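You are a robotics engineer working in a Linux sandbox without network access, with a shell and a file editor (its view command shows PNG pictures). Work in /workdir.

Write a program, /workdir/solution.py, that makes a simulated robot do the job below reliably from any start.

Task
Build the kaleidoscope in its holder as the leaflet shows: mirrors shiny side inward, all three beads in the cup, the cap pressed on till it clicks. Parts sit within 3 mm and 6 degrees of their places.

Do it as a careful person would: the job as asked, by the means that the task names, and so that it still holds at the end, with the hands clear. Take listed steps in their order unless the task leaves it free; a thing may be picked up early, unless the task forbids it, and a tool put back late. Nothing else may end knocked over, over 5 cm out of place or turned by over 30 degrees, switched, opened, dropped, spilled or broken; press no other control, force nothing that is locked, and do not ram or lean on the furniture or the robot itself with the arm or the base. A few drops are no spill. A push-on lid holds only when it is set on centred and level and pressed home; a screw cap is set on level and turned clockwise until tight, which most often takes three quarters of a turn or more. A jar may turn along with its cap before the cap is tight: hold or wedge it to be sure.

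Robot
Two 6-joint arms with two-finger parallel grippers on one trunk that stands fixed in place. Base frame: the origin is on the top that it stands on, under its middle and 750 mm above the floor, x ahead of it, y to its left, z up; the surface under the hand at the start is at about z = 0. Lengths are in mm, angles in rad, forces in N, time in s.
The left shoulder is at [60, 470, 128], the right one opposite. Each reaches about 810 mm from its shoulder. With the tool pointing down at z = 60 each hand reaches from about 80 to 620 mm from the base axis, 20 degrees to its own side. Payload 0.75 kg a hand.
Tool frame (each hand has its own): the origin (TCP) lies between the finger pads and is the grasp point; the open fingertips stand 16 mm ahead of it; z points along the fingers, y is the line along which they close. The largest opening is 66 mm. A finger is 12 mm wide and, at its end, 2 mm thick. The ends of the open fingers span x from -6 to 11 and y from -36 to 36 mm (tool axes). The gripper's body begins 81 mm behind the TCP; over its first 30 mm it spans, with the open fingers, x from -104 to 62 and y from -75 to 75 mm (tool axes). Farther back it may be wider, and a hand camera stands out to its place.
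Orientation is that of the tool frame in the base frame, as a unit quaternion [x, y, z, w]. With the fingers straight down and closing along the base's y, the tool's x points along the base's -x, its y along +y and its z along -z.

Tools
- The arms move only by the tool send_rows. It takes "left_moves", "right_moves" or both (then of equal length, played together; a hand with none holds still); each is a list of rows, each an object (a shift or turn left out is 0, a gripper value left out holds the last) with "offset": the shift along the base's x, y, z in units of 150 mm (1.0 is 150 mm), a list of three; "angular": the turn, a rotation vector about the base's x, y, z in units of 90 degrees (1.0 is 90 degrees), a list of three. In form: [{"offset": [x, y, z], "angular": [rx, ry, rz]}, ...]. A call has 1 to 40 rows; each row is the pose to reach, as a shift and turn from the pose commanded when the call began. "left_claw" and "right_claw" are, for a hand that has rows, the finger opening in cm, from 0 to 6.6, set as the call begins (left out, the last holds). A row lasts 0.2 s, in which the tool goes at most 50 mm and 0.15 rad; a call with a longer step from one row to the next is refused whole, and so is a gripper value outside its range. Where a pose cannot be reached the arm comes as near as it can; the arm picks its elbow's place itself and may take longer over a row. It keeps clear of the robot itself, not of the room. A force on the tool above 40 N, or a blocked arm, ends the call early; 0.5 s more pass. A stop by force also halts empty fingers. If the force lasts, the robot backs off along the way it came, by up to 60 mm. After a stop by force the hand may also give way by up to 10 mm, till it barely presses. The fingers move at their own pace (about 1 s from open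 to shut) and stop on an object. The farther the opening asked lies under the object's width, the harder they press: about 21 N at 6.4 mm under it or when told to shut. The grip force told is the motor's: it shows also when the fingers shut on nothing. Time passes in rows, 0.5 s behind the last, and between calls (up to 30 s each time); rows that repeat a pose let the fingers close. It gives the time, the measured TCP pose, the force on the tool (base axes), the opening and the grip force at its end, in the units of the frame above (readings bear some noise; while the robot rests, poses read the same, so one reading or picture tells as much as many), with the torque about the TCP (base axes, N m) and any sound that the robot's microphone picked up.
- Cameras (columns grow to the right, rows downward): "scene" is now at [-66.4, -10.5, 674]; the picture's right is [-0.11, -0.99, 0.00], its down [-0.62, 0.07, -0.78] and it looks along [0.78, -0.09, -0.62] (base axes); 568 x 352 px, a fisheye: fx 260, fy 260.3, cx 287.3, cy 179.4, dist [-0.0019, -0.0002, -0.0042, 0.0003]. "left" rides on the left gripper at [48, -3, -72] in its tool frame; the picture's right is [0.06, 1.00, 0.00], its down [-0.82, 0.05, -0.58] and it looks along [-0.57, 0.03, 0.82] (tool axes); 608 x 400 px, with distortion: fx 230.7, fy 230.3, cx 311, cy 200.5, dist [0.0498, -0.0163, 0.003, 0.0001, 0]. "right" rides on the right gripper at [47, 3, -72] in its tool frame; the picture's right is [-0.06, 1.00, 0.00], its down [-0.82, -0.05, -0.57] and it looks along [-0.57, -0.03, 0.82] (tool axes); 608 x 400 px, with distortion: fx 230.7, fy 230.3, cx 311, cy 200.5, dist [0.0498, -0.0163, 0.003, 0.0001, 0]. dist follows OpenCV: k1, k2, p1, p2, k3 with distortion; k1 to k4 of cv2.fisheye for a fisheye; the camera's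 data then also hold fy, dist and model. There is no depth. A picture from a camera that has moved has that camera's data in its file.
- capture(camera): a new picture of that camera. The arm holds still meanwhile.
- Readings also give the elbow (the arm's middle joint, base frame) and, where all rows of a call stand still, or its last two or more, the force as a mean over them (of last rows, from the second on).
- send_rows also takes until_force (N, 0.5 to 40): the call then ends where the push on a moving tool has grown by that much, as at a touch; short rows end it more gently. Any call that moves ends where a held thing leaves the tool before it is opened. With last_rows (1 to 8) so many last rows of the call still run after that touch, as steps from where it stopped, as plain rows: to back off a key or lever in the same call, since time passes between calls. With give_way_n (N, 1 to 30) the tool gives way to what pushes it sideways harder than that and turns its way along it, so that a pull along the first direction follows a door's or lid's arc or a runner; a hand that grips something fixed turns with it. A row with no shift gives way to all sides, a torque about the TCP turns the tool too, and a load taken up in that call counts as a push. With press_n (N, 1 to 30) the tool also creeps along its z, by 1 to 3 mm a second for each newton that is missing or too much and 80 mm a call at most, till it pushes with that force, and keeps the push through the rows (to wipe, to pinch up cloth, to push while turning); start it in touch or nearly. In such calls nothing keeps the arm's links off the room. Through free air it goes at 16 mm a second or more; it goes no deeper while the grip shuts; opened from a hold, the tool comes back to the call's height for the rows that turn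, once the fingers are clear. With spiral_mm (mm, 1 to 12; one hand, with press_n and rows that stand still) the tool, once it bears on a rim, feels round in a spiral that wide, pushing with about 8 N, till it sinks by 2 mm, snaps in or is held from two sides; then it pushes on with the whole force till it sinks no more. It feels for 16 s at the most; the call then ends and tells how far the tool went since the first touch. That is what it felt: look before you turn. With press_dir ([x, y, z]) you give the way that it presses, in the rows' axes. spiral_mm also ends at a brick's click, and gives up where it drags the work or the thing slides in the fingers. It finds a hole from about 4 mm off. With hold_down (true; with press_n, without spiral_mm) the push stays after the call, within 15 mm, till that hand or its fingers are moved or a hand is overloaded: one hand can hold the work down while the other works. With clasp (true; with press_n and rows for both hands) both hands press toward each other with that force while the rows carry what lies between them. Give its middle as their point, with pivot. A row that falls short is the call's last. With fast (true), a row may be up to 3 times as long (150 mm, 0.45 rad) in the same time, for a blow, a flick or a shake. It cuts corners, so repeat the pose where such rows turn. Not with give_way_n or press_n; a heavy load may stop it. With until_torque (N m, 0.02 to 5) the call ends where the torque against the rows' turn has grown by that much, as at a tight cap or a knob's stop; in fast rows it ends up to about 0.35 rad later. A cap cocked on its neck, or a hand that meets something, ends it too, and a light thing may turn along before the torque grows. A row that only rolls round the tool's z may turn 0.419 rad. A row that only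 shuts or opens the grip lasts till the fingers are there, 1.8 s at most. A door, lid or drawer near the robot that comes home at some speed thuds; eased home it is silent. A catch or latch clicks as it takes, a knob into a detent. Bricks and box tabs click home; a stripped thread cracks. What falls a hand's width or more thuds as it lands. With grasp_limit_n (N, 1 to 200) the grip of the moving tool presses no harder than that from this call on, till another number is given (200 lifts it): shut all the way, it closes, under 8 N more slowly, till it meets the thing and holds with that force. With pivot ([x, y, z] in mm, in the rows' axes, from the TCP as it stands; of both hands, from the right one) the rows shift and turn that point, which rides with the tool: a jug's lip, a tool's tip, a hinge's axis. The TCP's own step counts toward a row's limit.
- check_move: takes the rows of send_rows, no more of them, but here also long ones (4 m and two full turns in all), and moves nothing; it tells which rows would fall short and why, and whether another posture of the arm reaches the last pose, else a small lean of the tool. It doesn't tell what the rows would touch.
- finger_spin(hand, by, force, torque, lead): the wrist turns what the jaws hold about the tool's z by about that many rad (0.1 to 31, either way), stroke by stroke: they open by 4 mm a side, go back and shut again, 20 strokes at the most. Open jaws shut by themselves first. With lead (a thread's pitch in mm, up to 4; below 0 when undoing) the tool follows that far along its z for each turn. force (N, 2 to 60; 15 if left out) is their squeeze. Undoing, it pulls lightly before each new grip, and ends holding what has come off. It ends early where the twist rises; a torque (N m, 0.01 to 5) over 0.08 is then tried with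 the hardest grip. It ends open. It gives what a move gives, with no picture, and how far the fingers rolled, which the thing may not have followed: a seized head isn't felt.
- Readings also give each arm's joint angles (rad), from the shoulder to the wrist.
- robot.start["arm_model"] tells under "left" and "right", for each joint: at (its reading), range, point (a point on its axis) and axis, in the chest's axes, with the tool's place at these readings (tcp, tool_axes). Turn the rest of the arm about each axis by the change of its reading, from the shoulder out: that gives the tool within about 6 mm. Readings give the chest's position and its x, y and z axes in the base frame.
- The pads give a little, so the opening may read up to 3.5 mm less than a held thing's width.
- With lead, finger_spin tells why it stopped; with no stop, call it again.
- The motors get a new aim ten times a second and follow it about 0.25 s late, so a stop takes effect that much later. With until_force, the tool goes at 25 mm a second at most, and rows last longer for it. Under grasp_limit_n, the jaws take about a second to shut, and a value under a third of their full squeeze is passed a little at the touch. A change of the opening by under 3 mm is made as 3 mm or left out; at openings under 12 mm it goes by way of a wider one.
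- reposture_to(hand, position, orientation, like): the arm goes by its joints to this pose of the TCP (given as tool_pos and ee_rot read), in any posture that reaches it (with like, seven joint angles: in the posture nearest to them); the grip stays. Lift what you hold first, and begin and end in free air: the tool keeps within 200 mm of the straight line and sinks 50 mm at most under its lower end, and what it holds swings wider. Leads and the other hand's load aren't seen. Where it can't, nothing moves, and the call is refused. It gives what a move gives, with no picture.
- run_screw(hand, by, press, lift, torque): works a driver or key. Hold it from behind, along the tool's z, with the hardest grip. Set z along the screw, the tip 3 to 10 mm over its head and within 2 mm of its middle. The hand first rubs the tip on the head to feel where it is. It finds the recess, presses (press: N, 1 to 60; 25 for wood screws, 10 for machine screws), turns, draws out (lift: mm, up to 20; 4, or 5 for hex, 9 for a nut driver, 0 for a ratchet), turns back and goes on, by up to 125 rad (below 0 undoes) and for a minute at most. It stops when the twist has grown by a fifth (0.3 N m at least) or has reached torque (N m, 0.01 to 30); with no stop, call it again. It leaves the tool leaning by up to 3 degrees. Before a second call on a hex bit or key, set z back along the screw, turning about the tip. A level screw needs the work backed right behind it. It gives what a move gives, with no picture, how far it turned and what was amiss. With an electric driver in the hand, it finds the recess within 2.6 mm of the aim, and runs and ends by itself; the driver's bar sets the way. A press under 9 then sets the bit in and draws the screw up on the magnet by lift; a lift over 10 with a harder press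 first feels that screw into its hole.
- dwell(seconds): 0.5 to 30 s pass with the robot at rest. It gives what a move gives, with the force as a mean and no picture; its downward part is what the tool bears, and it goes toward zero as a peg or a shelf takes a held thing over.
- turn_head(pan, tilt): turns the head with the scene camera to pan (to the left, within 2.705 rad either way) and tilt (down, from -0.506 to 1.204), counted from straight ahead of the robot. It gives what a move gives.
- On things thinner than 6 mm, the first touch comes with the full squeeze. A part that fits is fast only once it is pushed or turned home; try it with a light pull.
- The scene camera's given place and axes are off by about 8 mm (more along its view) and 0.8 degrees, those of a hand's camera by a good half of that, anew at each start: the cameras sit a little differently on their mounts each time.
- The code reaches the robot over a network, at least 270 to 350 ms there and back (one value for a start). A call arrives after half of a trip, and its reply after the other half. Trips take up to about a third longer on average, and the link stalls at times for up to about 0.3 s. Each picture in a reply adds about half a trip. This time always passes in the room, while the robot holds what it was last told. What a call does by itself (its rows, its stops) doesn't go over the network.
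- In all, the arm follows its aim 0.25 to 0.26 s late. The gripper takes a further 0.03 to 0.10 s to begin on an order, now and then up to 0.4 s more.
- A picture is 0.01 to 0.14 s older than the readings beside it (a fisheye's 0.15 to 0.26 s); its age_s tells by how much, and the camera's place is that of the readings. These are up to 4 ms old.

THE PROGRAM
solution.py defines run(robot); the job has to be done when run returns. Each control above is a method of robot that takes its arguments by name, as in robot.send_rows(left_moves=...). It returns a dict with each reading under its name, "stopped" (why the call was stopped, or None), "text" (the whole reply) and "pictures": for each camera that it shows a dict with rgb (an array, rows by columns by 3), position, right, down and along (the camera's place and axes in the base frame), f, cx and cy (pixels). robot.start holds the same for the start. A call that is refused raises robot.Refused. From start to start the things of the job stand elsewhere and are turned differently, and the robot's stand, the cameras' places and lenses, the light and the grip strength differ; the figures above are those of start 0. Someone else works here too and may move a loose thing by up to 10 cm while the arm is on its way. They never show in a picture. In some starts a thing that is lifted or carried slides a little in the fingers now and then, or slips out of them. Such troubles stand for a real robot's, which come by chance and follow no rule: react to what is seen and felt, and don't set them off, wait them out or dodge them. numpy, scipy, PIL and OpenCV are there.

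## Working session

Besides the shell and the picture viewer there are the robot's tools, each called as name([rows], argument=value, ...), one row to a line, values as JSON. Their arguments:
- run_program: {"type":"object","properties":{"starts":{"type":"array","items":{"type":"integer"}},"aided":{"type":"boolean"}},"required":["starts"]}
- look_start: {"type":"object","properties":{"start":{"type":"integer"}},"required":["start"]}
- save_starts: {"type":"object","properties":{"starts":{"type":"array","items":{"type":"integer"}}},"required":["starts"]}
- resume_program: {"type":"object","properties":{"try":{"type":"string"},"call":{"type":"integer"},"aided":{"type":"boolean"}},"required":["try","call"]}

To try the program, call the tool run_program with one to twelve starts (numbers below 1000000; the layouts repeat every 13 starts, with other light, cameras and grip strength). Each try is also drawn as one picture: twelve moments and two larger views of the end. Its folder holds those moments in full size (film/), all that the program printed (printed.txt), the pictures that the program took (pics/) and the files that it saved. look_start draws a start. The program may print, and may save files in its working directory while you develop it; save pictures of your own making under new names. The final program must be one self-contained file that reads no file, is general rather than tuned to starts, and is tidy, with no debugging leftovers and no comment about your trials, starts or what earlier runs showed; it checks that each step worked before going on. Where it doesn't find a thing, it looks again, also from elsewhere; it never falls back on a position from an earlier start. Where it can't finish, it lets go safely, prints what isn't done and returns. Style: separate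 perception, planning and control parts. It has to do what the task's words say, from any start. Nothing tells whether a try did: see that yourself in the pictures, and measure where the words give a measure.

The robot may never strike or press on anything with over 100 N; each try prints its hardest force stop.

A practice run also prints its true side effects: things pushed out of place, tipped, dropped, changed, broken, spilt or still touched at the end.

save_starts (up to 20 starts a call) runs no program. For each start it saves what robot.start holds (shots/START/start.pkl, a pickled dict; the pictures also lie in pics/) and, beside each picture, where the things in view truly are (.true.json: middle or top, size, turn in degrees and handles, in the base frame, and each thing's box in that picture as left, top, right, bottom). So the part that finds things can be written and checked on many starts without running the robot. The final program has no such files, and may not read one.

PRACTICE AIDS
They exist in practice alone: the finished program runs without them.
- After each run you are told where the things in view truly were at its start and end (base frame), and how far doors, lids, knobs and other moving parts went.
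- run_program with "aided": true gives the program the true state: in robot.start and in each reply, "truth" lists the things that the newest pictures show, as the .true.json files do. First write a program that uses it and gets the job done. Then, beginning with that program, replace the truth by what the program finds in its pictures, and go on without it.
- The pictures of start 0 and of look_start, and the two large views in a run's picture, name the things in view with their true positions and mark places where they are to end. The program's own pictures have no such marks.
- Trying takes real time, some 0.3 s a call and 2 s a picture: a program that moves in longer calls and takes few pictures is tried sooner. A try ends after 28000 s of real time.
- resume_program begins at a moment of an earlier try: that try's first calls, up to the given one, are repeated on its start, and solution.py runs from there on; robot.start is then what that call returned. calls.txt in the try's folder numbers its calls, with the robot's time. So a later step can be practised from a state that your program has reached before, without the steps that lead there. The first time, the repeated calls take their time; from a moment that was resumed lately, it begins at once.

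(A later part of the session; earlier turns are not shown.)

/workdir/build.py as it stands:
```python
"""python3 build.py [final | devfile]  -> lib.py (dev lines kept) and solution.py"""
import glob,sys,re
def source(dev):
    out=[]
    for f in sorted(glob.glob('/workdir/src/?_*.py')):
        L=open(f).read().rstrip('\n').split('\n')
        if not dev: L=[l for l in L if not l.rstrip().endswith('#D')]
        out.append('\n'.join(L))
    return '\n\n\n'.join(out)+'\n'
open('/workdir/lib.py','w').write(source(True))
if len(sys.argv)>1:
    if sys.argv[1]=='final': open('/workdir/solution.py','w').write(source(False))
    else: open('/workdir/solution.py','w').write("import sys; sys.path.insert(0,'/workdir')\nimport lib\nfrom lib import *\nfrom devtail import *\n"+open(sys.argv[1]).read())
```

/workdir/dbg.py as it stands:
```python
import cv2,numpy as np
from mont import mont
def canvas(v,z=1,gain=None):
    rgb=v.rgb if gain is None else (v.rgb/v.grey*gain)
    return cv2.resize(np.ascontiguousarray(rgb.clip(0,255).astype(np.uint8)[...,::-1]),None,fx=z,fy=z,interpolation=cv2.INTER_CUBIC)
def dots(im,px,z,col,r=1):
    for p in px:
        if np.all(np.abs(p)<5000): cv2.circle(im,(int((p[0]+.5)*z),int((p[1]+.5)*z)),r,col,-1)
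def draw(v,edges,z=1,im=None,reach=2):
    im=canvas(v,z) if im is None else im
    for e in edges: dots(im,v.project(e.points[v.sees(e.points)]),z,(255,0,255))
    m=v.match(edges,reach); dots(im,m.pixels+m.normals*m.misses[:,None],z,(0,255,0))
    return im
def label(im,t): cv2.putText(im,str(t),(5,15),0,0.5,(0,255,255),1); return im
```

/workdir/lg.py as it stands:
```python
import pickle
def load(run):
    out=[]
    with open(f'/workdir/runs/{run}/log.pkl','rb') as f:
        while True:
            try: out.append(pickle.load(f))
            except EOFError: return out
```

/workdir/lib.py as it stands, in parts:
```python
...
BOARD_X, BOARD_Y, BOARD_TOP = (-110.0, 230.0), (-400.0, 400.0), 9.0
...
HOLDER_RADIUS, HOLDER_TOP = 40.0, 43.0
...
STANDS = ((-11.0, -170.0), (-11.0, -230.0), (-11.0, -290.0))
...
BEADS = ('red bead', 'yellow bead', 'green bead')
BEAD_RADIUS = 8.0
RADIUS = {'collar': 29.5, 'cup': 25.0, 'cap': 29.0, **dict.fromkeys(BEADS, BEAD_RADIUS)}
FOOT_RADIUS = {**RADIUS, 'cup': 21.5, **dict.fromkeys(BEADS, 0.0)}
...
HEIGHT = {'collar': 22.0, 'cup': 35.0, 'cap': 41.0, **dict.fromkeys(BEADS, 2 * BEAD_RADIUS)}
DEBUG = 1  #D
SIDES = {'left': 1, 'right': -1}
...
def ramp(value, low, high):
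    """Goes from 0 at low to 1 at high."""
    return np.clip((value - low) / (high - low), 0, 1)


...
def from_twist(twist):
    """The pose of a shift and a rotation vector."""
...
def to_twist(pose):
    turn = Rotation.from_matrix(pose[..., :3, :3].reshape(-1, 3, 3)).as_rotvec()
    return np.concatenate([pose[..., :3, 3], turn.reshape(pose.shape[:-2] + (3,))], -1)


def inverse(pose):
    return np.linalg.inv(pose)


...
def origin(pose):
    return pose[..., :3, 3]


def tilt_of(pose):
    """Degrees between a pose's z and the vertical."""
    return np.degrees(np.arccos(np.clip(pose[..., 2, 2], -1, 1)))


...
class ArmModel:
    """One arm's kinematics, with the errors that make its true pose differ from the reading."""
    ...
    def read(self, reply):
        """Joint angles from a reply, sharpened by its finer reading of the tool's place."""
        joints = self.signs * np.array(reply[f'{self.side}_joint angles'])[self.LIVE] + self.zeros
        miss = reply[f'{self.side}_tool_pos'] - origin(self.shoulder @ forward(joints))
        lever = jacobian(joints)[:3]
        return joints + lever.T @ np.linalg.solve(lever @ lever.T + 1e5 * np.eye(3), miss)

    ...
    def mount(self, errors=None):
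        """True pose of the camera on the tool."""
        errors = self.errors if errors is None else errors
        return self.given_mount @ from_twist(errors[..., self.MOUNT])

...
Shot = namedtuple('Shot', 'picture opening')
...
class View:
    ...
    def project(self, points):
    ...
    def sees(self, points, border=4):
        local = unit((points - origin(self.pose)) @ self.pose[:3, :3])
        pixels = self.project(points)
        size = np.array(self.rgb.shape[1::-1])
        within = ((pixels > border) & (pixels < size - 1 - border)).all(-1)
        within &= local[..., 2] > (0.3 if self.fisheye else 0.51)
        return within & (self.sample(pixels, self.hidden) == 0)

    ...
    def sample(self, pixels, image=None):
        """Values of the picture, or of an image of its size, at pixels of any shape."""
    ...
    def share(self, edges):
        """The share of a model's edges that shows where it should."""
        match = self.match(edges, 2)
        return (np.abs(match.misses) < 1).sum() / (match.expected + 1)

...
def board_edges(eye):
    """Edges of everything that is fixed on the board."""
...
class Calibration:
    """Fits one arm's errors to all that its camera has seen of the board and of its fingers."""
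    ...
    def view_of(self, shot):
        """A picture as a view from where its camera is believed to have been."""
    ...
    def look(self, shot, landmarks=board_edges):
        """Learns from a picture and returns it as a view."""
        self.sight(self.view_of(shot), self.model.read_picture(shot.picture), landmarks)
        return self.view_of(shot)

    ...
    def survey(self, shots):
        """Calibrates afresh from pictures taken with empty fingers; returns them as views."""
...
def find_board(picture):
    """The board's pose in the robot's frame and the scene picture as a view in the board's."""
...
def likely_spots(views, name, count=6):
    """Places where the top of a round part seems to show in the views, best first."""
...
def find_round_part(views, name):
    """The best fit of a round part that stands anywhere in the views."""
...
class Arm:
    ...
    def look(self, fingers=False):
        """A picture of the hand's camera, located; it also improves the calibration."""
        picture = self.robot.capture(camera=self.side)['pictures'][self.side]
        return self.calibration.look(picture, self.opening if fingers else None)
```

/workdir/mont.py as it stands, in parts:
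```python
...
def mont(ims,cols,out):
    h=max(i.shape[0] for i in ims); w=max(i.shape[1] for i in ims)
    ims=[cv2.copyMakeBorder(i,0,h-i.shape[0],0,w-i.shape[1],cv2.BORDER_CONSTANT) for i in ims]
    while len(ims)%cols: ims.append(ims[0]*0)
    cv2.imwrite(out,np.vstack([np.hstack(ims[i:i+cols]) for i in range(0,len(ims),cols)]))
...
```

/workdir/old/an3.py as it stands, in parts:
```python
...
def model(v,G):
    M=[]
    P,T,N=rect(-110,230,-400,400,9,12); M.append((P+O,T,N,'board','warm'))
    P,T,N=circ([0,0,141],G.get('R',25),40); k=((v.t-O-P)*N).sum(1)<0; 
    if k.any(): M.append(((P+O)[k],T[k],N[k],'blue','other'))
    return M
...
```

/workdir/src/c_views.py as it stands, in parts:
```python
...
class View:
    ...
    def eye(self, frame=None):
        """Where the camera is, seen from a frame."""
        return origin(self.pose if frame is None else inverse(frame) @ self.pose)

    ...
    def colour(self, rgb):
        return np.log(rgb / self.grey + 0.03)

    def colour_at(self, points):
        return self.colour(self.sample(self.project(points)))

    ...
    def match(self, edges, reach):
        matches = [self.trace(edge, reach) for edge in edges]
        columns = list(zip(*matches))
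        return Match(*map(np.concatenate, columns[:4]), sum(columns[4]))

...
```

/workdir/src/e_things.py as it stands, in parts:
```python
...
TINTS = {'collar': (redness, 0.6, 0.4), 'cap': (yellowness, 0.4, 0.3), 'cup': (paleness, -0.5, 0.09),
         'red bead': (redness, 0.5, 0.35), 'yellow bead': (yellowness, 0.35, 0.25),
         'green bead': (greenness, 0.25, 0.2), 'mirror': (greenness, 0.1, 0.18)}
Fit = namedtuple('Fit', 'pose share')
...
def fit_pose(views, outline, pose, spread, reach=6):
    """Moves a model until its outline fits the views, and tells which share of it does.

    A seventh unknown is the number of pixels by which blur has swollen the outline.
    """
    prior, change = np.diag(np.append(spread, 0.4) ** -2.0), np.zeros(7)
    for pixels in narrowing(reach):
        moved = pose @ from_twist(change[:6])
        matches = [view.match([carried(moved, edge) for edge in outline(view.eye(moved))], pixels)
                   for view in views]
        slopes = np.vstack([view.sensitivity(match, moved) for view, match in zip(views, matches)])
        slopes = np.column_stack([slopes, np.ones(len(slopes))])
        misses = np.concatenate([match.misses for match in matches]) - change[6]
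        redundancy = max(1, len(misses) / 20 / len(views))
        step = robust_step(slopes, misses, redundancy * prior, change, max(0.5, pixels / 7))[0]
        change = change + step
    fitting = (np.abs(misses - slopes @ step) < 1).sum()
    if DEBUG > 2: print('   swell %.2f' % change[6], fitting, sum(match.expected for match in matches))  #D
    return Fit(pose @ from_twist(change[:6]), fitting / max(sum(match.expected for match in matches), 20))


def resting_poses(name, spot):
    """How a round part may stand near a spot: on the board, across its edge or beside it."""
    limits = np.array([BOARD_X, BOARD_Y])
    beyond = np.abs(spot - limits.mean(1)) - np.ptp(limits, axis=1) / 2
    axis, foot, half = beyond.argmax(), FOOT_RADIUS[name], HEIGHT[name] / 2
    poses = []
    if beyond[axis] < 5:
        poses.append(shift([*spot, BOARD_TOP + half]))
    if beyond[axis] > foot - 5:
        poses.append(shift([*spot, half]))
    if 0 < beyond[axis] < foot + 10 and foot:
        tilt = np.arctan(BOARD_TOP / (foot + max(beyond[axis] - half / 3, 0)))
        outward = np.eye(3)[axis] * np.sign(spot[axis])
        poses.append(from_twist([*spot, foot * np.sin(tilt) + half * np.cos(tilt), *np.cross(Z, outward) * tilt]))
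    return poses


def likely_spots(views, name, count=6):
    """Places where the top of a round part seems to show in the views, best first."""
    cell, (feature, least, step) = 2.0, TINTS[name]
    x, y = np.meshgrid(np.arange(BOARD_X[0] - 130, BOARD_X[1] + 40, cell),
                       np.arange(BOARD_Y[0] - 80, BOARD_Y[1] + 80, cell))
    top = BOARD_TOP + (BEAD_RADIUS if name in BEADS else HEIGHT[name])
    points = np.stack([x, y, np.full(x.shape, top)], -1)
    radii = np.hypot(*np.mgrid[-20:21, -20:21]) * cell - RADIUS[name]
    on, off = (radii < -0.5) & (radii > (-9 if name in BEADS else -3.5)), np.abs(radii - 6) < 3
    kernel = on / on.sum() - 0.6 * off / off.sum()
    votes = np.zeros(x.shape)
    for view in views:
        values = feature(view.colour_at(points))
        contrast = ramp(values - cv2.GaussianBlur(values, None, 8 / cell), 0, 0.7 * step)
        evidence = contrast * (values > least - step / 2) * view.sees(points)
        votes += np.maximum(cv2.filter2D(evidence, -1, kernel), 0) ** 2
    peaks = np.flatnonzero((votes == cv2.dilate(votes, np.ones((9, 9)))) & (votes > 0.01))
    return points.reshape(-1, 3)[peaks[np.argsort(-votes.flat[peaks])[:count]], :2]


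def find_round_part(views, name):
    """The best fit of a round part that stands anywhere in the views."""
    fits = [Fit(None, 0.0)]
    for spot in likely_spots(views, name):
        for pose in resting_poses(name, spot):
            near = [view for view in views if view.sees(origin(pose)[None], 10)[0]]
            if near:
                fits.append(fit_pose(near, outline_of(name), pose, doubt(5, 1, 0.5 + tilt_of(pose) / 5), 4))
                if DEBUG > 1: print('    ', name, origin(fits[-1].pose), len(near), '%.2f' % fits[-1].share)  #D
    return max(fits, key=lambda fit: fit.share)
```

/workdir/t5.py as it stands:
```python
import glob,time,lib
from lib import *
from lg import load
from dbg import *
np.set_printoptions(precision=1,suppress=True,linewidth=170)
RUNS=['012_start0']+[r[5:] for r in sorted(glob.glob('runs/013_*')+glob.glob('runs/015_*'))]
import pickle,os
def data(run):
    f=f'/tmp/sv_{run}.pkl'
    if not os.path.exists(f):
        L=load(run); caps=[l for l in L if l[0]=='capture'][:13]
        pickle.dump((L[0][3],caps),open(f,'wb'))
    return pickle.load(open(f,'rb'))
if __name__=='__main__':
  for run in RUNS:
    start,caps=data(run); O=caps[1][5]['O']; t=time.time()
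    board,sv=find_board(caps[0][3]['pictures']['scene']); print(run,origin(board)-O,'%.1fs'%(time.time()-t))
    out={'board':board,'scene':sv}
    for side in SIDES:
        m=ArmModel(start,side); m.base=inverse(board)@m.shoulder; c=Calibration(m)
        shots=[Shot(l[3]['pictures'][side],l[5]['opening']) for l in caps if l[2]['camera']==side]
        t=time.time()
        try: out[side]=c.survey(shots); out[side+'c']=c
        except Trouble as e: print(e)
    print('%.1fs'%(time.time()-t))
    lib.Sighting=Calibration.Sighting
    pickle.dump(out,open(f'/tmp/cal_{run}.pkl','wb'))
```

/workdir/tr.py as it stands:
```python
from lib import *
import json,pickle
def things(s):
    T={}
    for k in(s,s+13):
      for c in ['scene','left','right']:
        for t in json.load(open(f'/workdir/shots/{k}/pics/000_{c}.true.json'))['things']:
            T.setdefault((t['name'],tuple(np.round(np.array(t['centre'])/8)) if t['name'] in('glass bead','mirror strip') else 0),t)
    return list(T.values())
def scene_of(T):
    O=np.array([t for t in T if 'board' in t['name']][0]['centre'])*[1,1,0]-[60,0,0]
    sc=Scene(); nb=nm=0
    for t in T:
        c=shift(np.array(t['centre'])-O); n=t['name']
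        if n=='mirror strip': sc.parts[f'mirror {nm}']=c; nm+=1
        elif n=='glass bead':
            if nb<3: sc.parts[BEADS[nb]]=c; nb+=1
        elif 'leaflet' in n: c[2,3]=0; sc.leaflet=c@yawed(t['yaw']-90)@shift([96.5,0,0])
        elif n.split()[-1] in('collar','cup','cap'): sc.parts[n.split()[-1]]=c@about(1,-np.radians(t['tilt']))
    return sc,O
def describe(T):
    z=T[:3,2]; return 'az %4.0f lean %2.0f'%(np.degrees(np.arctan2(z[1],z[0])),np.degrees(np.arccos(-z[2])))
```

```bash
cd /workdir; cat > t7.py <<'E'
from t5 import *
import tr,sys
lib.DEBUG=int(sys.argv[1]) if len(sys.argv)>1 else 1; lib.Sighting=Calibration.Sighting
for run in (sys.argv[2:] or RUNS):
    C=pickle.load(open(f'/tmp/cal_{run}.pkl','rb')); start,caps=data(run); O=caps[1][5]['O']
    T={}
    for c in caps:
        for t in c[3]['truth']: T[t['name'],tuple(np.round(np.array(t['centre'])/8)) if 'bead' in t['name'] else 0]=t
    out=run; t0=time.time()
    for name in ('collar','cup','cap',*BEADS):
        f=find_round_part(C['left']+C['right'],name)
        tt=[t for t in T.values() if t['name'].split()[-1]==name.split()[-1]]
        t=min(tt,key=lambda t:np.linalg.norm(origin(f.pose)+O-t['centre']))
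        e=origin(f.pose)+O-t['centre']
        out+=' | %s %.2f %.1f %.1f'%(name[:3],f.share,np.hypot(*e[:2]),e[2])+(' t%.0f/%.0f'%(tilt_of(f.pose),t['tilt']) if name not in BEADS and (t['tilt']>2 or tilt_of(f.pose)>2) else '')
    print(out,'%.1fs'%(time.time()-t0))
E
python3 t7.py
```

```text
012_start0 | col 0.73 0.6 0.3 | cup 0.85 0.5 -0.2 | cap 0.94 0.6 0.1 | red 0.99 0.2 0.1 | yel 0.83 0.6 0.6 | gre 0.93 0.1 -0.0 4.0s
013_start14 | col 0.86 0.3 -0.3 | cup 0.85 0.5 -0.2 | cap 0.57 1.2 -0.7 | red 0.58 0.3 0.5 | yel 1.00 0.4 0.5 | gre 0.96 0.6 0.3 3.5s
013_start16 | col 0.67 0.6 -1.4 | cup 0.65 0.2 -0.7 | cap 0.88 0.9 -0.5 | red 0.78 0.5 0.1 | yel 0.45 0.2 0.9 | gre 0.78 0.9 0.1 3.7s
013_start17 | col 0.92 0.4 0.5 | cup 0.45 143.8 10.7 t0/15 | cap 0.91 0.5 1.0 | red 0.92 0.3 -0.0 | yel 0.96 0.2 1.0 | gre 0.93 0.6 1.0 3.7s
013_start19 | col 0.68 1.2 -0.2 | cup 0.78 1.0 0.2 | cap 0.86 0.6 -0.7 | red 0.97 0.4 -0.2 | yel 0.94 0.4 -0.1 | gre 0.83 0.4 -0.6 3.7s
013_start20 | col 0.57 0.3 0.9 | cup 0.78 0.8 0.3 | cap 0.14 318.9 -0.2 | red 0.81 0.1 0.6 | yel 0.38 1.0 0.4 | gre 0.97 0.5 0.6 3.0s
013_start21 | col 0.88 0.3 -0.0 | cup 0.79 0.5 -0.3 | cap 0.75 0.8 0.6 | red 0.92 1.0 0.6 | yel 0.37 340.7 -1.5 | gre 0.88 0.3 0.2 3.8s
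013_start23 | col 0.85 0.4 -0.1 | cup 0.36 171.0 9.9 t0/14 | cap 0.98 0.4 -0.1 | red 0.95 0.2 0.5 | yel 0.98 0.4 1.0 | gre 0.98 0.6 0.8 3.6s
013_start24 | col 0.70 0.6 0.4 | cup 0.81 0.4 0.5 | cap 0.82 1.2 2.1 t12/13 | red 0.91 1.1 0.5 | yel 0.58 0.8 1.5 | gre 0.98 0.3 0.8 3.8s
015_start15 | col 0.77 1.6 -0.2 | cup 0.82 1.3 0.3 | cap 0.12 370.1 -1.3 | red 0.76 0.4 0.6 | yel 0.92 0.7 0.6 | gre 0.92 0.5 0.4 3.2s
015_start18 | col 0.88 0.3 -0.5 | cup 0.80 1.1 -0.3 | cap 0.94 0.7 -0.4 | red 0.97 1.0 -0.9 | yel 0.94 1.3 0.4 | gre 0.96 0.7 0.1 3.3s
015_start22 | col 0.68 1.5 -1.8 | cup 0.86 1.0 -0.2 | cap 0.79 0.7 -0.6 | red 0.96 0.3 -0.0 | yel 0.95 1.0 1.1 | gre 0.93 0.8 1.0 4.1s
015_start25 | col 0.70 0.4 -0.9 | cup 0.78 0.5 -0.3 | cap 0.65 0.8 0.5 | red 0.96 1.0 -0.5 | yel 0.73 0.4 0.7 | gre 0.83 1.3 -0.0 3.4s
015_start26 | col 0.60 0.6 -0.2 | cup 0.85 0.8 -0.5 | cap 0.78 0.6 -0.2 | red 0.98 0.4 -0.1 | yel 0.84 0.5 0.3 | gre 0.91 0.4 -0.1 3.4s
015_start27 | col 0.88 0.6 -0.9 | cup 0.87 0.7 -0.2 | cap 0.71 1.0 -0.4 | red 0.50 0.4 0.1 | yel 0.91 0.2 0.4 | gre 0.97 0.7 -0.2 2.9s
015_start28 | col 0.74 1.2 -0.1 | cup 0.76 1.0 0.9 | cap 0.12 335.2 1.7 | red 0.82 0.8 0.7 | yel 0.99 0.6 0.6 | gre 0.88 0.1 0.1 3.8s
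015_start29 | col 0.71 0.9 -0.7 | cup 0.71 0.2 -0.7 | cap 0.80 0.7 -0.5 | red 0.80 0.6 -0.1 | yel 0.60 0.2 0.6 | gre 0.95 0.7 0.3 3.8s
015_start30 | col 0.89 0.6 -0.5 | cup 0.39 143.7 9.5 t0/15 | cap 0.88 0.5 -0.1 | red 0.97 0.3 0.1 | yel 0.95 0.2 0.7 | gre 0.91 1.1 0.6 3.6s
015_start31 | col 0.88 0.5 -0.2 | cup 0.77 1.1 -0.9 | cap 0.85 0.6 -0.3 | red 1.00 0.8 -0.1 | yel 0.97 1.0 0.6 | gre 0.91 0.3 0.5 3.5s
015_start32 | col 0.79 0.7 0.7 | cup 0.86 0.5 0.3 | cap 0.95 0.5 -0.3 | red 0.94 0.3 -0.0 | yel 0.85 0.4 0.6 | gre 0.89 0.4 -0.2 4.5s
015_start33 | col 0.57 2.3 0.5 | cup 0.70 1.1 1.8 | cap 0.49 1.2 0.7 | red 0.85 0.6 0.9 | yel 0.86 1.3 0.5 | gre 0.73 0.4 0.6 3.6s
```

```bash
cd /workdir; cat > t8.py <<'E'
from t5 import *
import sys
lib.Sighting=Calibration.Sighting
ims=[]
for run,name in (('013_start17','cup'),('013_start23','cup'),('013_start20','cap'),('015_start15','cap'),('015_start28','cap'),('013_start21','yellow bead'),('013_start20','yellow bead')):
    C=pickle.load(open(f'/tmp/cal_{run}.pkl','rb')); start,caps=data(run); O=caps[1][5]['O']
    T=[t for c in caps for t in c[3]['truth'] if t['name'].split()[-1]==name.split()[-1]]
    if 'bead' in name:
        o=[origin(find_round_part(C['left']+C['right'],b).pose) for b in('red bead','green bead')]
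        T=[t for t in T if min(np.linalg.norm(np.array(t['centre'])-O-p) for p in o)>10]
    p=np.array(T[0]['centre'])-O; print(run,name,p,T[0]['tilt'],likely_spots(C['left']+C['right'],name))
    row=[]
    for v in C['left']+C['right']+[C['scene']]:
        if v.sees(p[None],10)[0]:
            px=v.project(p[None])[0]; im=cv2.getRectSubPix(v.rgb,(70,70),tuple(px)); row.append(cv2.resize(im.clip(0,255).astype(np.uint8)[...,::-1],None,fx=3,fy=3,interpolation=cv2.INTER_CUBIC))
            if name!='cup': print('    ',v.grey,v.sample(v.project((p+[0,0,0])[None]))[0])
    ims+=(row+[row[0]*0]*8)[:8]
mont(ims,8,'v/a.png')
E
python3 t8.py
```

```text
013_start17 cup [-130.  150.   22.] 15 [[ -10.  232.]
 [-190.   34.]
 [-190.   62.]
 [ 196.   86.]
 [ 198.   42.]
 [ 268.  -86.]]
013_start23 cup [-130.  241.   22.] 14 [[ -80.   76.]
 [ 196.   86.]
 [-196.   60.]
 [-196.   32.]
 [-188.   42.]
 [ 196.  -76.]]
013_start20 cap [  2. 308.  30.] 0 [[  6. -16.]
 [  2.  20.]
 [-10. -38.]
 [-10.  40.]
 [-14.  18.]
 [-22.  64.]]
     [218.2 220.5 215.2] [255. 255. 255.]
     [197.2 199.9 197.1] [253.6 254.3 254.3]
     [174.4 178.9 177.9] [255. 255. 255.]
     [178.3 181.9 180.2] [254.9 255.  254.9]
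     [207.  208.6 204.7] [254.2 255.  254.6]
     [156.8 162.6 159.4] [244.6 244.6 237.4]
015_start15 cap [-101.  336.   30.] 0 [[  6. -20.]
 [  6.  18.]
 [  4.  28.]
 [ -6. -42.]
 [-14. -18.]
 [ -8.  40.]]
     [160.8 161.9 154.9] [251.5 252.1 249.4]
     [175.  176.6 171. ] [253.4 253.3 252.5]
015_start28 cap [-101.  336.   30.] 0 [[  6.  18.]
 [  4. -14.]
 [ -8. -34.]
 [  4. -26.]
 [-14. -18.]
 [-18.  68.]]
     [170.9 169.7 160.7] [255. 255. 255.]
     [183.6 190.  186.2] [255.  255.  253.8]
013_start21 yellow bead [112. 228.  17.] 0 [[ -10. -184.]
 [ -12. -218.]
 [ -12. -158.]
 [  34.    0.]
 [ -36.    4.]
 [ -26.  -32.]]
     [186.8 189.2 177.1] [246.8 247.5 203.6]
     [171.2 175.  165.6] [239.8 243.4 206.6]
     [137.6 142.9 136.9] [234.9 236.9 204.4]
     [152.1 158.  151.2] [244.5 239.2 158.6]
     [159.8 163.1 155. ] [230.2 232.7 194. ]
     [173.9 178.3 170. ] [251.4 254.3 216.4]
     [173.5 175.3 167.4] [253.5 234.8 115.6]
     [170.8 175.9 166.4] [255.  254.8 190.6]
013_start20 yellow bead [138. 315.  17.] 0 [[  34.    0.]
 [ -10. -182.]
 [ -12. -156.]
 [ -34.   -8.]
 [ -12. -218.]
 [ 138.  314.]]
     [218.2 220.5 215.2] [255.  255.  222.7]
     [197.2 199.9 197.1] [255.  255.  217.2]
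     [172.2 180.  180.5] [255.  254.7 242.6]
     [174.4 178.9 177.9] [255.  254.7 184. ]
     [207.  208.6 204.7] [254.4 254.2 223.4]
     [155.4 158.7 156.1] [239.  220.3 135.8]
     [156.8 162.6 159.4] [248.8 242.5 188.2]
```

View /workdir/v/a.png

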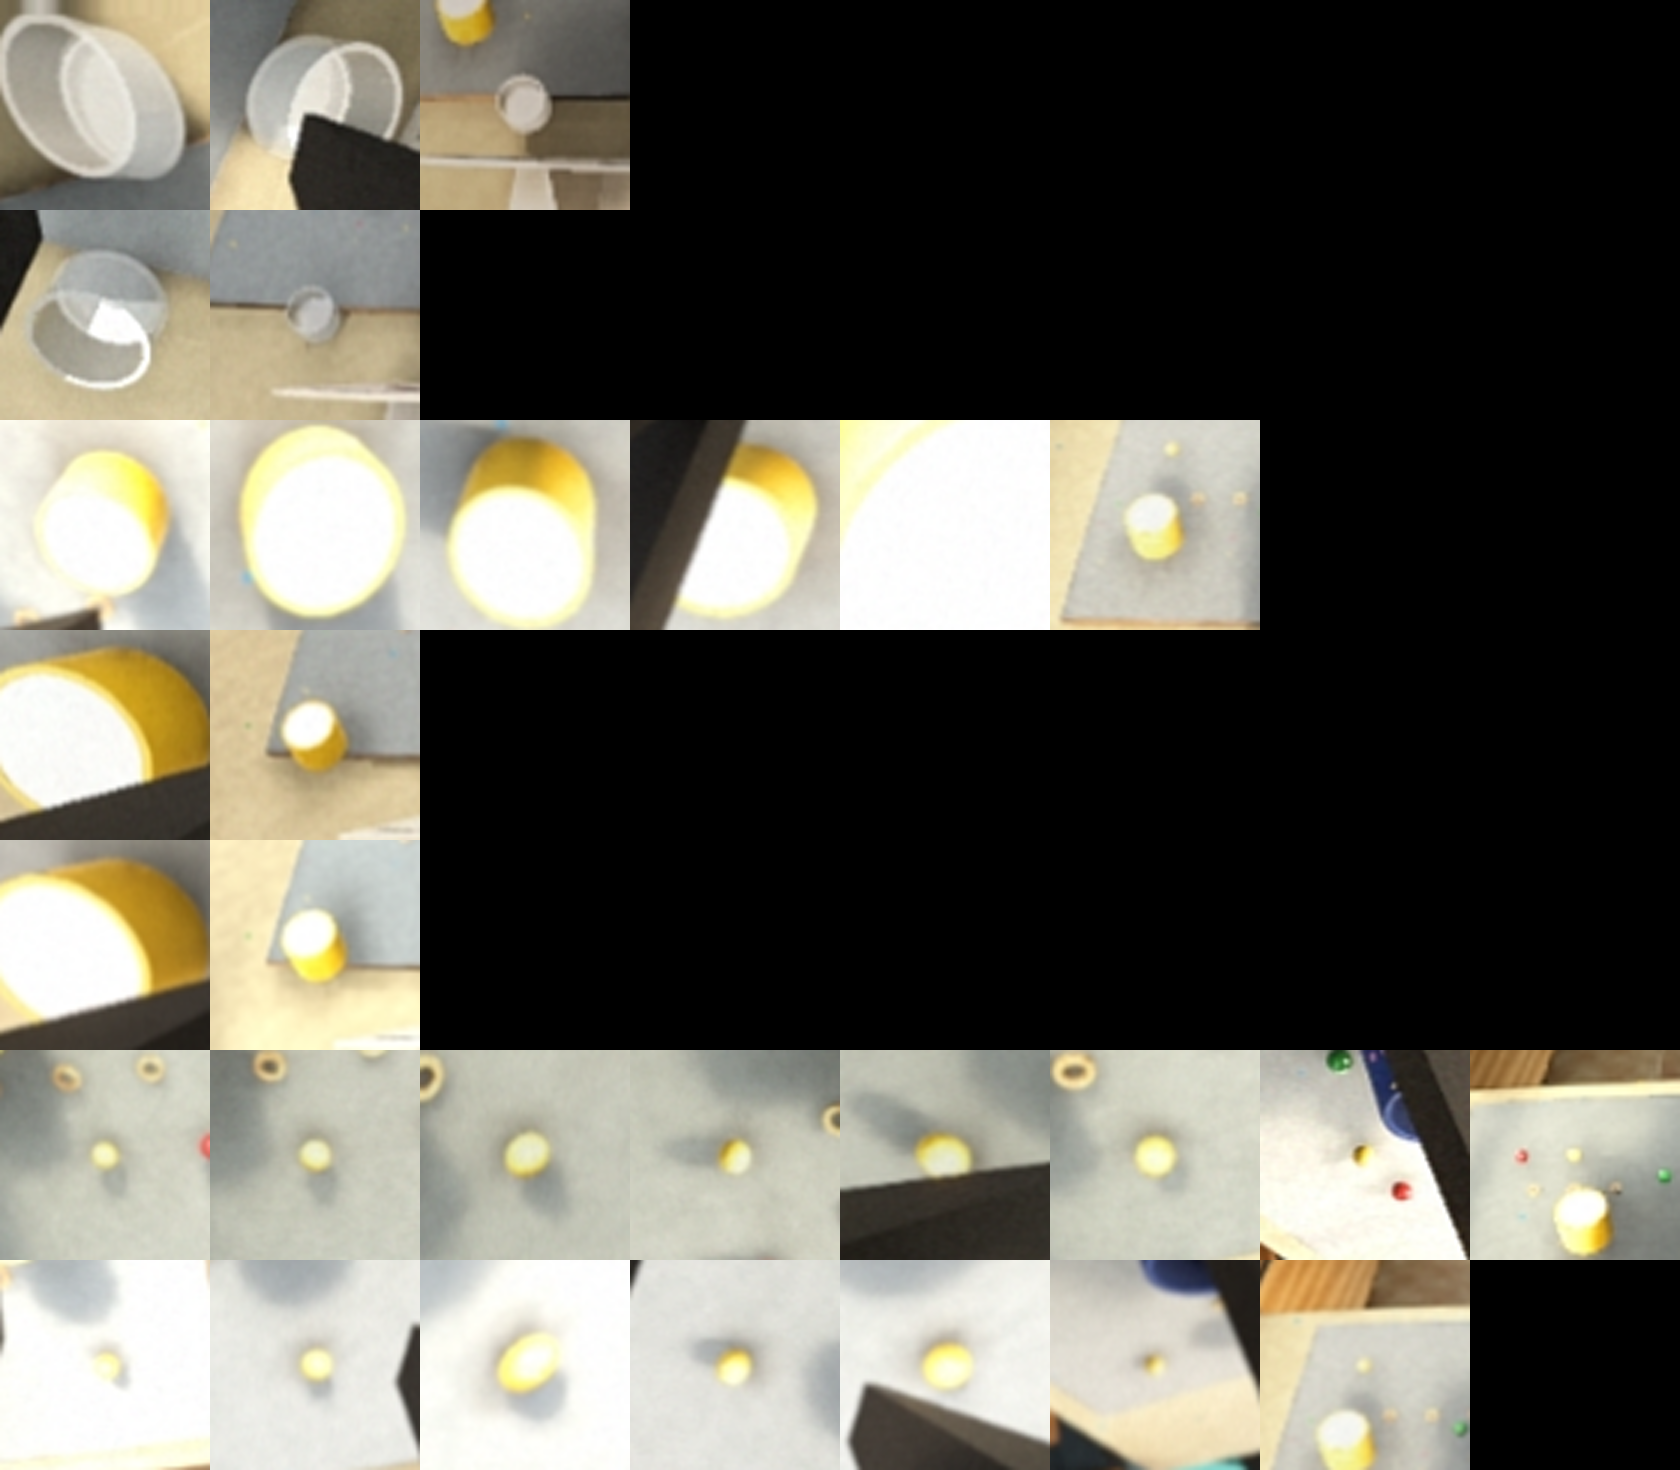

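```bash
cd /workdir; python3 - <<'E'
s=open('src/c_views.py').read()
s=s.replace('''        return np.log(rgb / self.grey + 0.03)
''','''        """Relative colours, with the tint restored that the camera washes out of highlights."""
        colour = np.log(rgb / self.grey + 0.03)
        washed = 1.5 * ramp(rgb.max(-1, keepdims=True), 210, 250)
        return colour + washed * (colour - colour.max(-1, keepdims=True))
''')
open('src/c_views.py','w').write(s)
s=open('src/e_things.py').read()
a=s.index("    fitting = (np.abs(misses - slopes @ step) < 1).sum()"); b=s.index("def resting_poses")
s=s[:a]+'''    fitting = np.split(np.abs(misses - slopes @ step) < 1, np.cumsum([len(match.misses) for match in matches]))
    shares = sorted(fits.sum() / max(match.expected, 20) for fits, match in zip(fitting, matches))
    if DEBUG > 2: print('   swell %.2f' % change[6], np.round(shares, 2))  #D
    return Fit(pose @ from_twist(change[:6]), np.mean(shares[len(shares) // 3:]))


'''+s[b:]
a=s.index("def likely_spots"); b=s.index("def find_round_part")
s=s[:a]+'''def likely_spots(views, name, count=8):
    """Places where the top of a round part seems to show in the views, best first."""
    cell, (feature, least, step) = 2.0, TINTS[name]
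    x, y = np.meshgrid(np.arange(BOARD_X[0] - 130, BOARD_X[1] + 40, cell),
                       np.arange(BOARD_Y[0] - 80, BOARD_Y[1] + 80, cell))
    beyond = np.max([BOARD_X[0] - x, x - BOARD_X[1], np.abs(y) - BOARD_Y[1]], 0)
    top = BEAD_RADIUS if name in BEADS else HEIGHT[name]
    points = np.stack([x, y, top + BOARD_TOP * ramp(beyond, FOOT_RADIUS[name] + 1, 0)], -1)
    radii = np.hypot(*np.mgrid[-20:21, -20:21]) * cell - RADIUS[name]
    on, off = (radii < -0.5) & (radii > (-9 if name in BEADS else -3.5)), np.abs(radii - 6) < 3
    kernel = on / on.sum() - 0.6 * off / off.sum()
    votes, voters = np.zeros(x.shape), np.ones(x.shape)
    for view in views:
        values, seen = feature(view.colour_at(points)), view.sees(points)
        contrast = ramp(values - cv2.GaussianBlur(values, None, 8 / cell), 0, 0.7 * step)
        evidence = contrast * (values > least - step / 2) * seen
        votes += np.maximum(cv2.filter2D(evidence, -1, kernel), 0) ** 2
        voters += seen
    votes = votes / voters * (np.hypot(x, y) > HOLDER_RADIUS + RADIUS[name] - 4)
    for stand in STANDS:
        votes[(np.abs(x - stand[0]) < 12) & (np.abs(y - stand[1]) < 23)] = 0
    peaks = np.flatnonzero((votes == cv2.dilate(votes, np.ones((9, 9)))) & (votes > 0.005))
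    return points.reshape(-1, 3)[peaks[np.argsort(-votes.flat[peaks])[:count]], :2]


'''+s[b:]
s=s.replace("if DEBUG > 1: print('    ', name, origin(fits[-1].pose), len(near), '%.2f' % fits[-1].share)  #D","if DEBUG > 1: print('    ', name, origin(fits[-1].pose), len(near), '%.2f' % fits[-1].share)  #D\n    globals()['FITS'] = fits  #D")
open('src/e_things.py','w').write(s)
s=open('t7.py').read()
s=s.replace("out+=' | %s %.2f %.1f %.1f'%(name[:3],f.share,","wrong=max([g.share for g in lib.FITS[1:] if np.linalg.norm(origin(g.pose)+O-t['centre'])>12]+[0])\n        out+=' | %s %.2f/%.2f %.1f %.1f'%(name[:3],f.share,wrong,")
s=s.replace("C['left']+C['right']","C['left']+C['right']+[C['scene']]")
open('t7.py','w').write(s)
E
python3 build.py; python3 t5.py 2>&1 | grep survey | awk '{print $2,$3,$5}' | tr '\n' ';'; echo; python3 t7.py
cat > t8.py <<'E'
from t5 import *
lib.Sighting=Calibration.Sighting
ims=[]
for run in ('013_start17','013_start23','015_start15','012_start0'):
    C=pickle.load(open(f'/tmp/cal_{run}.pkl','rb'))
    y,x=np.meshgrid(np.arange(480,-480,-2.),np.arange(270,-240,-2.)); P=np.stack([x,y,0*x+25],-1)
    n=sum(v.sees(P,15)&(np.linalg.norm(P-v.eye(),axis=-1)<480) for v in C['left']+C['right'])
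    im=cv2.applyColorMap((n*40).clip(0,255).astype(np.uint8),cv2.COLORMAP_JET); cv2.rectangle(im,(40,20),(440,190),(255,255,255)); ims.append(im)
mont(ims,2,'v/a.png')
E
python3 t8.py
```

```text
left 0 0.84;right 0 0.83;left 0 0.81;right 0 0.74;left 0 0.81;right 0 0.70;left 0 0.78;right 0 0.78;left 0 0.79;right 0 0.74;left 0 0.77;right 0 0.79;left 0 0.84;right 0 0.56;right 1 0.55;right 2 0.53;right 3 0.78;left 0 0.81;right 0 0.84;left 0 0.74;right 0 0.76;left 0 0.84;right 0 0.74;left 0 0.78;right 0 0.74;left 0 0.80;right 0 0.59;right 1 0.74;left 0 0.82;right 0 0.77;left 0 0.80;right 0 0.77;left 0 0.82;right 0 0.86;left 0 0.82;right 0 0.76;left 0 0.81;right 0 0.74;left 0 0.82;right 0 0.78;left 0 0.80;right 0 0.81;left 0 0.78;right 0 0.76;left 0 0.59;left 1 0.67;left 2 0.68;left 3 0.66;left 4 0.63;left 5 0.62;right 0 0.75;
012_start0 | col 0.89/0.15 0.6 0.4 | cup 0.88/0.42 0.6 -0.3 | cap 0.97/0.14 0.7 0.1 | red 1.00/0.49 0.3 -0.1 | yel 1.00/0.58 0.6 0.7 | gre 0.96/0.21 0.1 -0.0 6.4s
013_start14 | col 0.90/0.09 0.3 -0.6 | cup 0.86/0.46 0.5 -0.3 | cap 0.94/0.11 1.0 -0.6 | red 0.83/0.54 0.2 0.3 | yel 1.00/0.48 0.4 0.5 | gre 0.98/0.21 0.6 0.4 6.5s
013_start16 | col 0.84/0.13 0.8 -1.2 | cup 0.79/0.38 0.1 -0.7 | cap 0.93/0.07 0.8 -0.2 | red 0.95/0.55 0.9 -0.3 | yel 0.69/0.44 0.6 0.6 | gre 0.94/0.22 1.1 -0.2 5.9s
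013_start17 | col 0.94/0.12 0.1 0.2 | cup 0.72/0.49 1.0 0.5 t14/15 | cap 0.94/0.14 0.5 0.9 | red 0.97/0.66 0.3 -0.1 | yel 0.99/0.58 0.3 1.0 | gre 0.94/0.21 0.6 0.9 6.2s
013_start19 | col 0.74/0.10 1.2 -0.2 | cup 0.80/0.39 0.9 -0.1 | cap 0.92/0.15 0.6 -0.8 | red 0.99/0.51 0.4 -0.3 | yel 0.98/0.45 0.4 0.0 | gre 0.95/0.21 0.4 -0.6 6.2s
013_start20 | col 0.72/0.11 1.4 -0.2 | cup 0.80/0.39 0.8 0.2 | cap 0.79/0.11 0.8 0.2 | red 0.94/0.49 0.4 0.4 | yel 0.94/0.61 1.0 0.4 | gre 0.97/0.29 0.5 0.5 5.1s
013_start21 | col 0.90/0.15 0.3 0.1 | cup 0.82/0.43 0.4 -0.3 | cap 0.92/0.17 0.8 0.6 | red 0.97/0.56 0.9 0.7 | yel 0.90/0.59 0.5 0.7 | gre 0.91/0.29 0.3 0.2 5.7s
013_start23 | col 0.87/0.09 0.4 -0.2 | cup 0.75/0.40 1.5 -0.1 t14/14 | cap 0.98/0.13 0.4 -0.2 | red 0.98/0.54 0.2 0.4 | yel 0.99/0.47 0.4 1.0 | gre 0.98/0.25 0.6 0.7 5.8s
013_start24 | col 0.88/0.10 0.6 0.2 | cup 0.86/0.23 0.7 0.4 | cap 0.81/0.12 1.1 2.1 t12/13 | red 0.94/0.42 1.0 0.6 | yel 0.80/0.54 0.8 1.5 | gre 0.96/0.21 0.5 0.5 5.4s
015_start15 | col 0.86/0.14 1.6 -0.3 | cup 0.84/0.40 1.3 0.2 | cap 0.73/0.09 0.9 -1.0 | red 0.89/0.54 0.4 0.5 | yel 0.97/0.48 0.7 0.5 | gre 0.94/0.33 0.4 0.4 5.9s
015_start18 | col 0.92/0.13 0.4 -0.7 | cup 0.81/0.38 1.0 -0.4 | cap 0.98/0.13 0.7 -0.4 | red 1.00/0.54 1.0 -0.9 | yel 0.98/0.36 1.3 0.3 | gre 0.98/0.17 0.7 -0.1 5.7s
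015_start22 | col 0.85/0.17 1.4 -1.9 | cup 0.86/0.39 1.1 -0.2 | cap 0.86/0.17 0.7 -0.6 | red 0.96/0.59 0.3 -0.1 | yel 0.99/0.48 1.2 1.3 | gre 0.95/0.24 0.8 0.9 6.3s
015_start25 | col 0.84/0.09 0.2 -0.9 | cup 0.85/0.38 0.6 -0.2 | cap 0.79/0.12 0.8 0.3 | red 0.99/0.52 0.8 -0.4 | yel 0.97/0.41 0.4 0.6 | gre 0.95/0.20 1.3 -0.0 5.8s
015_start26 | col 0.78/0.18 0.6 -0.3 | cup 0.89/0.39 0.9 -0.6 | cap 0.88/0.13 0.6 -0.3 | red 0.97/0.42 0.4 -0.2 | yel 1.00/0.44 0.5 0.3 | gre 0.96/0.25 0.4 -0.3 5.3s
015_start27 | col 0.89/0.24 0.5 -0.9 | cup 0.88/0.43 0.6 -0.3 | cap 0.81/0.15 0.9 -0.7 | red 0.72/0.54 0.3 -0.1 | yel 0.95/0.44 0.2 0.4 | gre 1.00/0.17 0.7 -0.4 5.5s
015_start28 | col 0.87/0.12 0.9 -0.0 | cup 0.86/0.29 1.0 -0.4 | cap 0.61/0.20 1.7 -0.8 | red 1.00/0.53 0.7 0.7 | yel 1.00/0.52 0.5 0.6 | gre 0.90/0.35 0.0 0.2 5.4s
015_start29 | col 0.84/0.12 0.9 -0.8 | cup 0.80/0.38 0.2 -0.8 | cap 0.86/0.13 0.7 -0.6 | red 0.97/0.55 0.5 -0.1 | yel 0.93/0.35 0.3 0.1 | gre 0.97/0.24 0.7 0.3 5.3s
015_start30 | col 0.93/0.15 0.6 -0.5 | cup 0.86/0.46 1.4 -0.3 t14/15 | cap 0.92/0.17 0.5 -0.1 | red 0.98/0.60 0.3 0.1 | yel 1.00/0.42 0.2 0.5 | gre 0.98/0.17 1.3 0.2 6.2s
015_start31 | col 0.92/0.11 0.5 -0.2 | cup 0.82/0.35 1.0 -0.7 | cap 0.91/0.12 0.6 -0.3 | red 1.00/0.52 0.8 -0.1 | yel 0.98/0.51 1.0 0.7 | gre 0.98/0.18 0.2 0.5 6.3s
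015_start32 | col 0.83/0.09 0.7 0.7 | cup 0.89/0.40 0.6 0.3 | cap 0.98/0.09 0.5 -0.4 | red 0.97/0.47 0.3 -0.1 | yel 0.93/0.46 0.4 0.6 | gre 0.97/0.24 0.4 -0.3 5.7s
015_start33 | col 0.61/0.19 1.9 0.1 | cup 0.79/0.35 1.3 2.3 | cap 0.74/0.11 1.1 0.9 | red 0.94/0.48 0.8 0.7 | yel 0.89/0.48 1.3 0.4 | gre 0.87/0.24 0.5 0.8 5.8s
```

View /workdir/v/a.png

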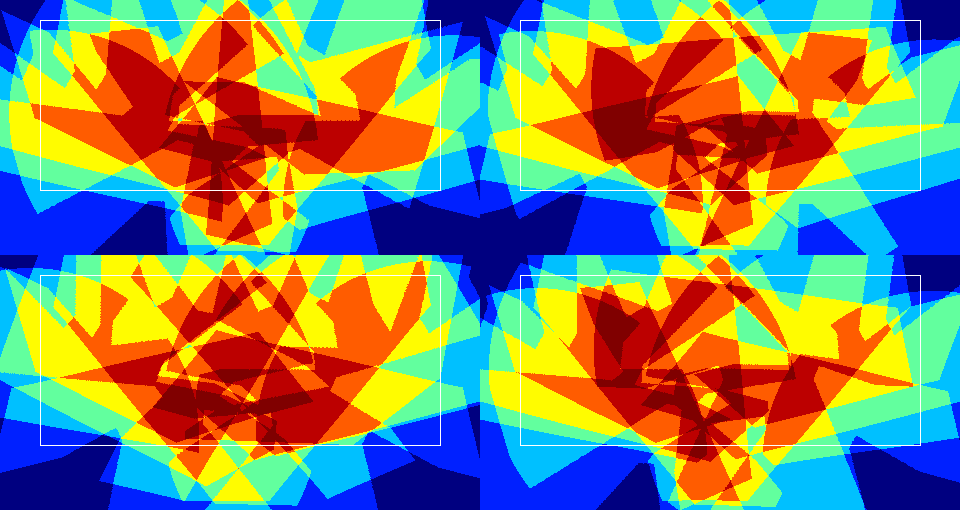

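```bash
cd /workdir; cat > t9.py <<'E'
from t5 import *
import sys
lib.Sighting=Calibration.Sighting; lib.DEBUG=1
run=sys.argv[1]; L=[l for l in load(run) if l[0]=='capture']; O=L[1][5]['O']
start=data(run)[0]
board,sv=find_board(L[0][3]['pictures']['scene']); cal={}
for side in SIDES:
    m=ArmModel(start,side); m.base=inverse(board)@m.shoulder; c=cal[side]=Calibration(m)
    c.survey([Shot(l[3]['pictures'][side],l[5]['opening']) for l in L[:13] if l[2]['camera']==side])
out=[]
for l in L[13:]:
    side=l[2]['camera']; shot=Shot(l[3]['pictures'][side],l[5]['opening']); c=cal[side]
    before=c.view_of(shot); v=c.look(shot)
    print(l[1],l[4],to_twist(inverse(before.pose)@v.pose)*[1,1,1,57,57,57],'%.2f'%v.share(board_edges(v.eye())),v.grey)
    out.append((l[1],l[4],side,v,c.model.mount(),[dict(t,centre=np.array(t['centre'])-O) for t in l[3]['truth']],l[5]['load']))
pickle.dump(out,open(f'/tmp/views_{run}.pkl','wb'))
E
python3 t9.py 012_start0 | awk 'NR%3==0'; python3 - <<'E'
import pickle,sys
sys.path.insert(0,'/workdir')
V=pickle.load(open('/tmp/views_012_start0.pkl','rb'))
print([t for t in V[7][5] if 'mirror' in t['name'] or 'tube' in t['name']])
E
```

```text
34 ready mirror 0 [-0.3 -0.  -0.8 -0.1  0.1 -0.3] 0.89 [132.4 140.8 144.2]
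46 shut mirror 0 [-0.1 -0.1 -0.  -0.  -0.  -0. ] 0.65 [121.8 129.3 132.2]
55 hover mirror 0 [ 0.   0.1 -0.  -0.  -0.  -0. ] 0.67 [140.1 147.8 149. ]
73 down mirror 0 [-0.1 -0.1 -0.   0.  -0.  -0. ] 0.57 [132.1 139.8 141.8]
83 inside [ 0.  -0.  -0.1 -0.  -0.   0. ] 0.65 [143.2 150.4 149. ]
98 open mirror 1 [-0.1  0.  -0.1  0.   0.  -0. ] 0.73 [121.  128.1 131. ]
107 hover mirror 1 [-0.1  0.   0.1  0.  -0.  -0. ] 0.93 [147.3 156.1 158.2]
126 watch down mirror 1 [ 0. -0. -0. -0.  0. -0.] 0.68 [122.8 129.8 129.2]
134 after mirror 1 [ 0. -0. -0. -0.  0.  0.] 0.66 [143.6 152.1 153.3]
146 half mirror 2 [-0.2  0.  -0.  -0.  -0.   0. ] 0.98 [116.4 124.4 127.1]
159 lifted mirror 2 [-0. -0. -0.  0. -0.  0.] 0.98 [117.1 125.1 128.1]
171 watch mirror 2 [-0.1 -0.2 -0.2 -0.  -0.   0. ] 0.56 [127.9 134.7 134.2]
190 watch free mirror 2 [-0.  -0.  -0.1 -0.   0.  -0. ] 0.38 [141.7 149.1 148.8]
202 ready collar [-0.1  0.  -0.1  0.   0.   0. ] 0.77 [132.5 138.9 142. ]
220 shut collar [-0. -0. -0.  0. -0.  0.] 0.19 [168.7 174.  174.1]
233 hover collar [-0.  0.  0.  0. -0.  0.] 0.54 [128.4 136.  137.5]
248 down collar [-0.   0.   0.1  0.   0.   0. ] 0.51 [124.  130.3 133.9]
261 ready cup [-0.  -0.3 -0.1  0.1  0.  -0. ] 0.62 [126.1 132.1 130.5]
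274 shut cup [-0. -0. -0.  0.  0. -0.] 0.62 [126.7 132.7 130.9]
287 hover cup [-0.1 -0.  -0.   0.  -0.  -0. ] 0.64 [174.8 177.3 173. ]
295 down cup [-0. -0.  0.  0.  0.  0.] 0.63 [158.7 161.6 158.2]
306 inside [-0. -0. -0.  0. -0. -0.] 0.83 [118.2 125.4 127.8]
324 open red bead [-0.  -0.1 -0.  -0.   0.   0. ] 0.96 [110.8 117.  115.7]
333 hover red bead [ 0.  0. -0.  0. -0. -0.] 0.76 [138.7 146.8 145.9]
346 watch down red bead [-0.   0.1  0.  -0.  -0.  -0. ] 0.70 [139.5 146.5 147.3]
354 after red bead [ 0.  0. -0. -0. -0. -0.] 0.92 [132.9 140.6 139.9]
369 open yellow bead [-0. -0. -0.  0.  0.  0.] 0.72 [142.8 150.4 149.5]
378 hover yellow bead [-0.  0. -0.  0.  0.  0.] 0.79 [131.3 139.1 138.5]
392 watch down yellow bead [-0.  0.  0.  0. -0.  0.] 0.61 [131.2 137.1 137.8]
400 after yellow bead [ 0.  0. -0.  0.  0.  0.] 0.82 [124.8 132.1 131.4]
415 open green bead [ 0. -0. -0. -0.  0.  0.] 0.84 [112.3 118.7 118.7]
424 hover green bead [-0.  0. -0.  0. -0.  0.] 0.84 [143.5 151.8 150.8]
438 watch down green bead [ 0. -0. -0. -0. -0. -0.] 0.71 [144.3 151.9 153.2]
446 after green bead [-0.  0. -0.  0. -0.  0.] 0.90 [125.3 132.7 131.8]
459 half cap [ 0.  -0.1 -0.   0.   0.   0. ] 0.82 [149.  156.4 154.6]
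472 lifted cap [-0. -0. -0. -0. -0. -0.] 0.56 [151.4 159.1 157.1]
483 watch cap [ 0.  0. -0. -0. -0. -0.] 0.80 [140.7 148.1 149.6]
496 watch free cap [-0. -0. -0. -0. -0. -0.] 0.70 [139.1 146.7 148.6]
[{'name': 'mirror strip', 'centre': array([ -5., -10., 211.]), 'size': [30.0, 2.0, 116.0], 'yaw': 150.0, 'tilt': 1, 'foot_top_z': [153.0, 269.0]}, {'name': 'mirror strip', 'centre': array([ -11., -230.,   67.]), 'size': [30.0, 2.0, 116.0], 'yaw': 90.0, 'tilt': 1, 'foot_top_z': [9.0, 125.0]}, {'name': 'mirror strip', 'centre': array([ -11., -290.,   67.]), 'size': [30.0, 2.0, 116.0], 'yaw': 90.0, 'tilt': 1, 'foot_top_z': [9.0, 125.0]}, {'name': 'kaleidoscope tube', 'centre': array([ 0.,  0., 75.]), 'size': [56.0, 56.0, 132.0], 'yaw': 90.0, 'tilt': 0, 'foot_top_z': [9.0, 141.0]}]
```

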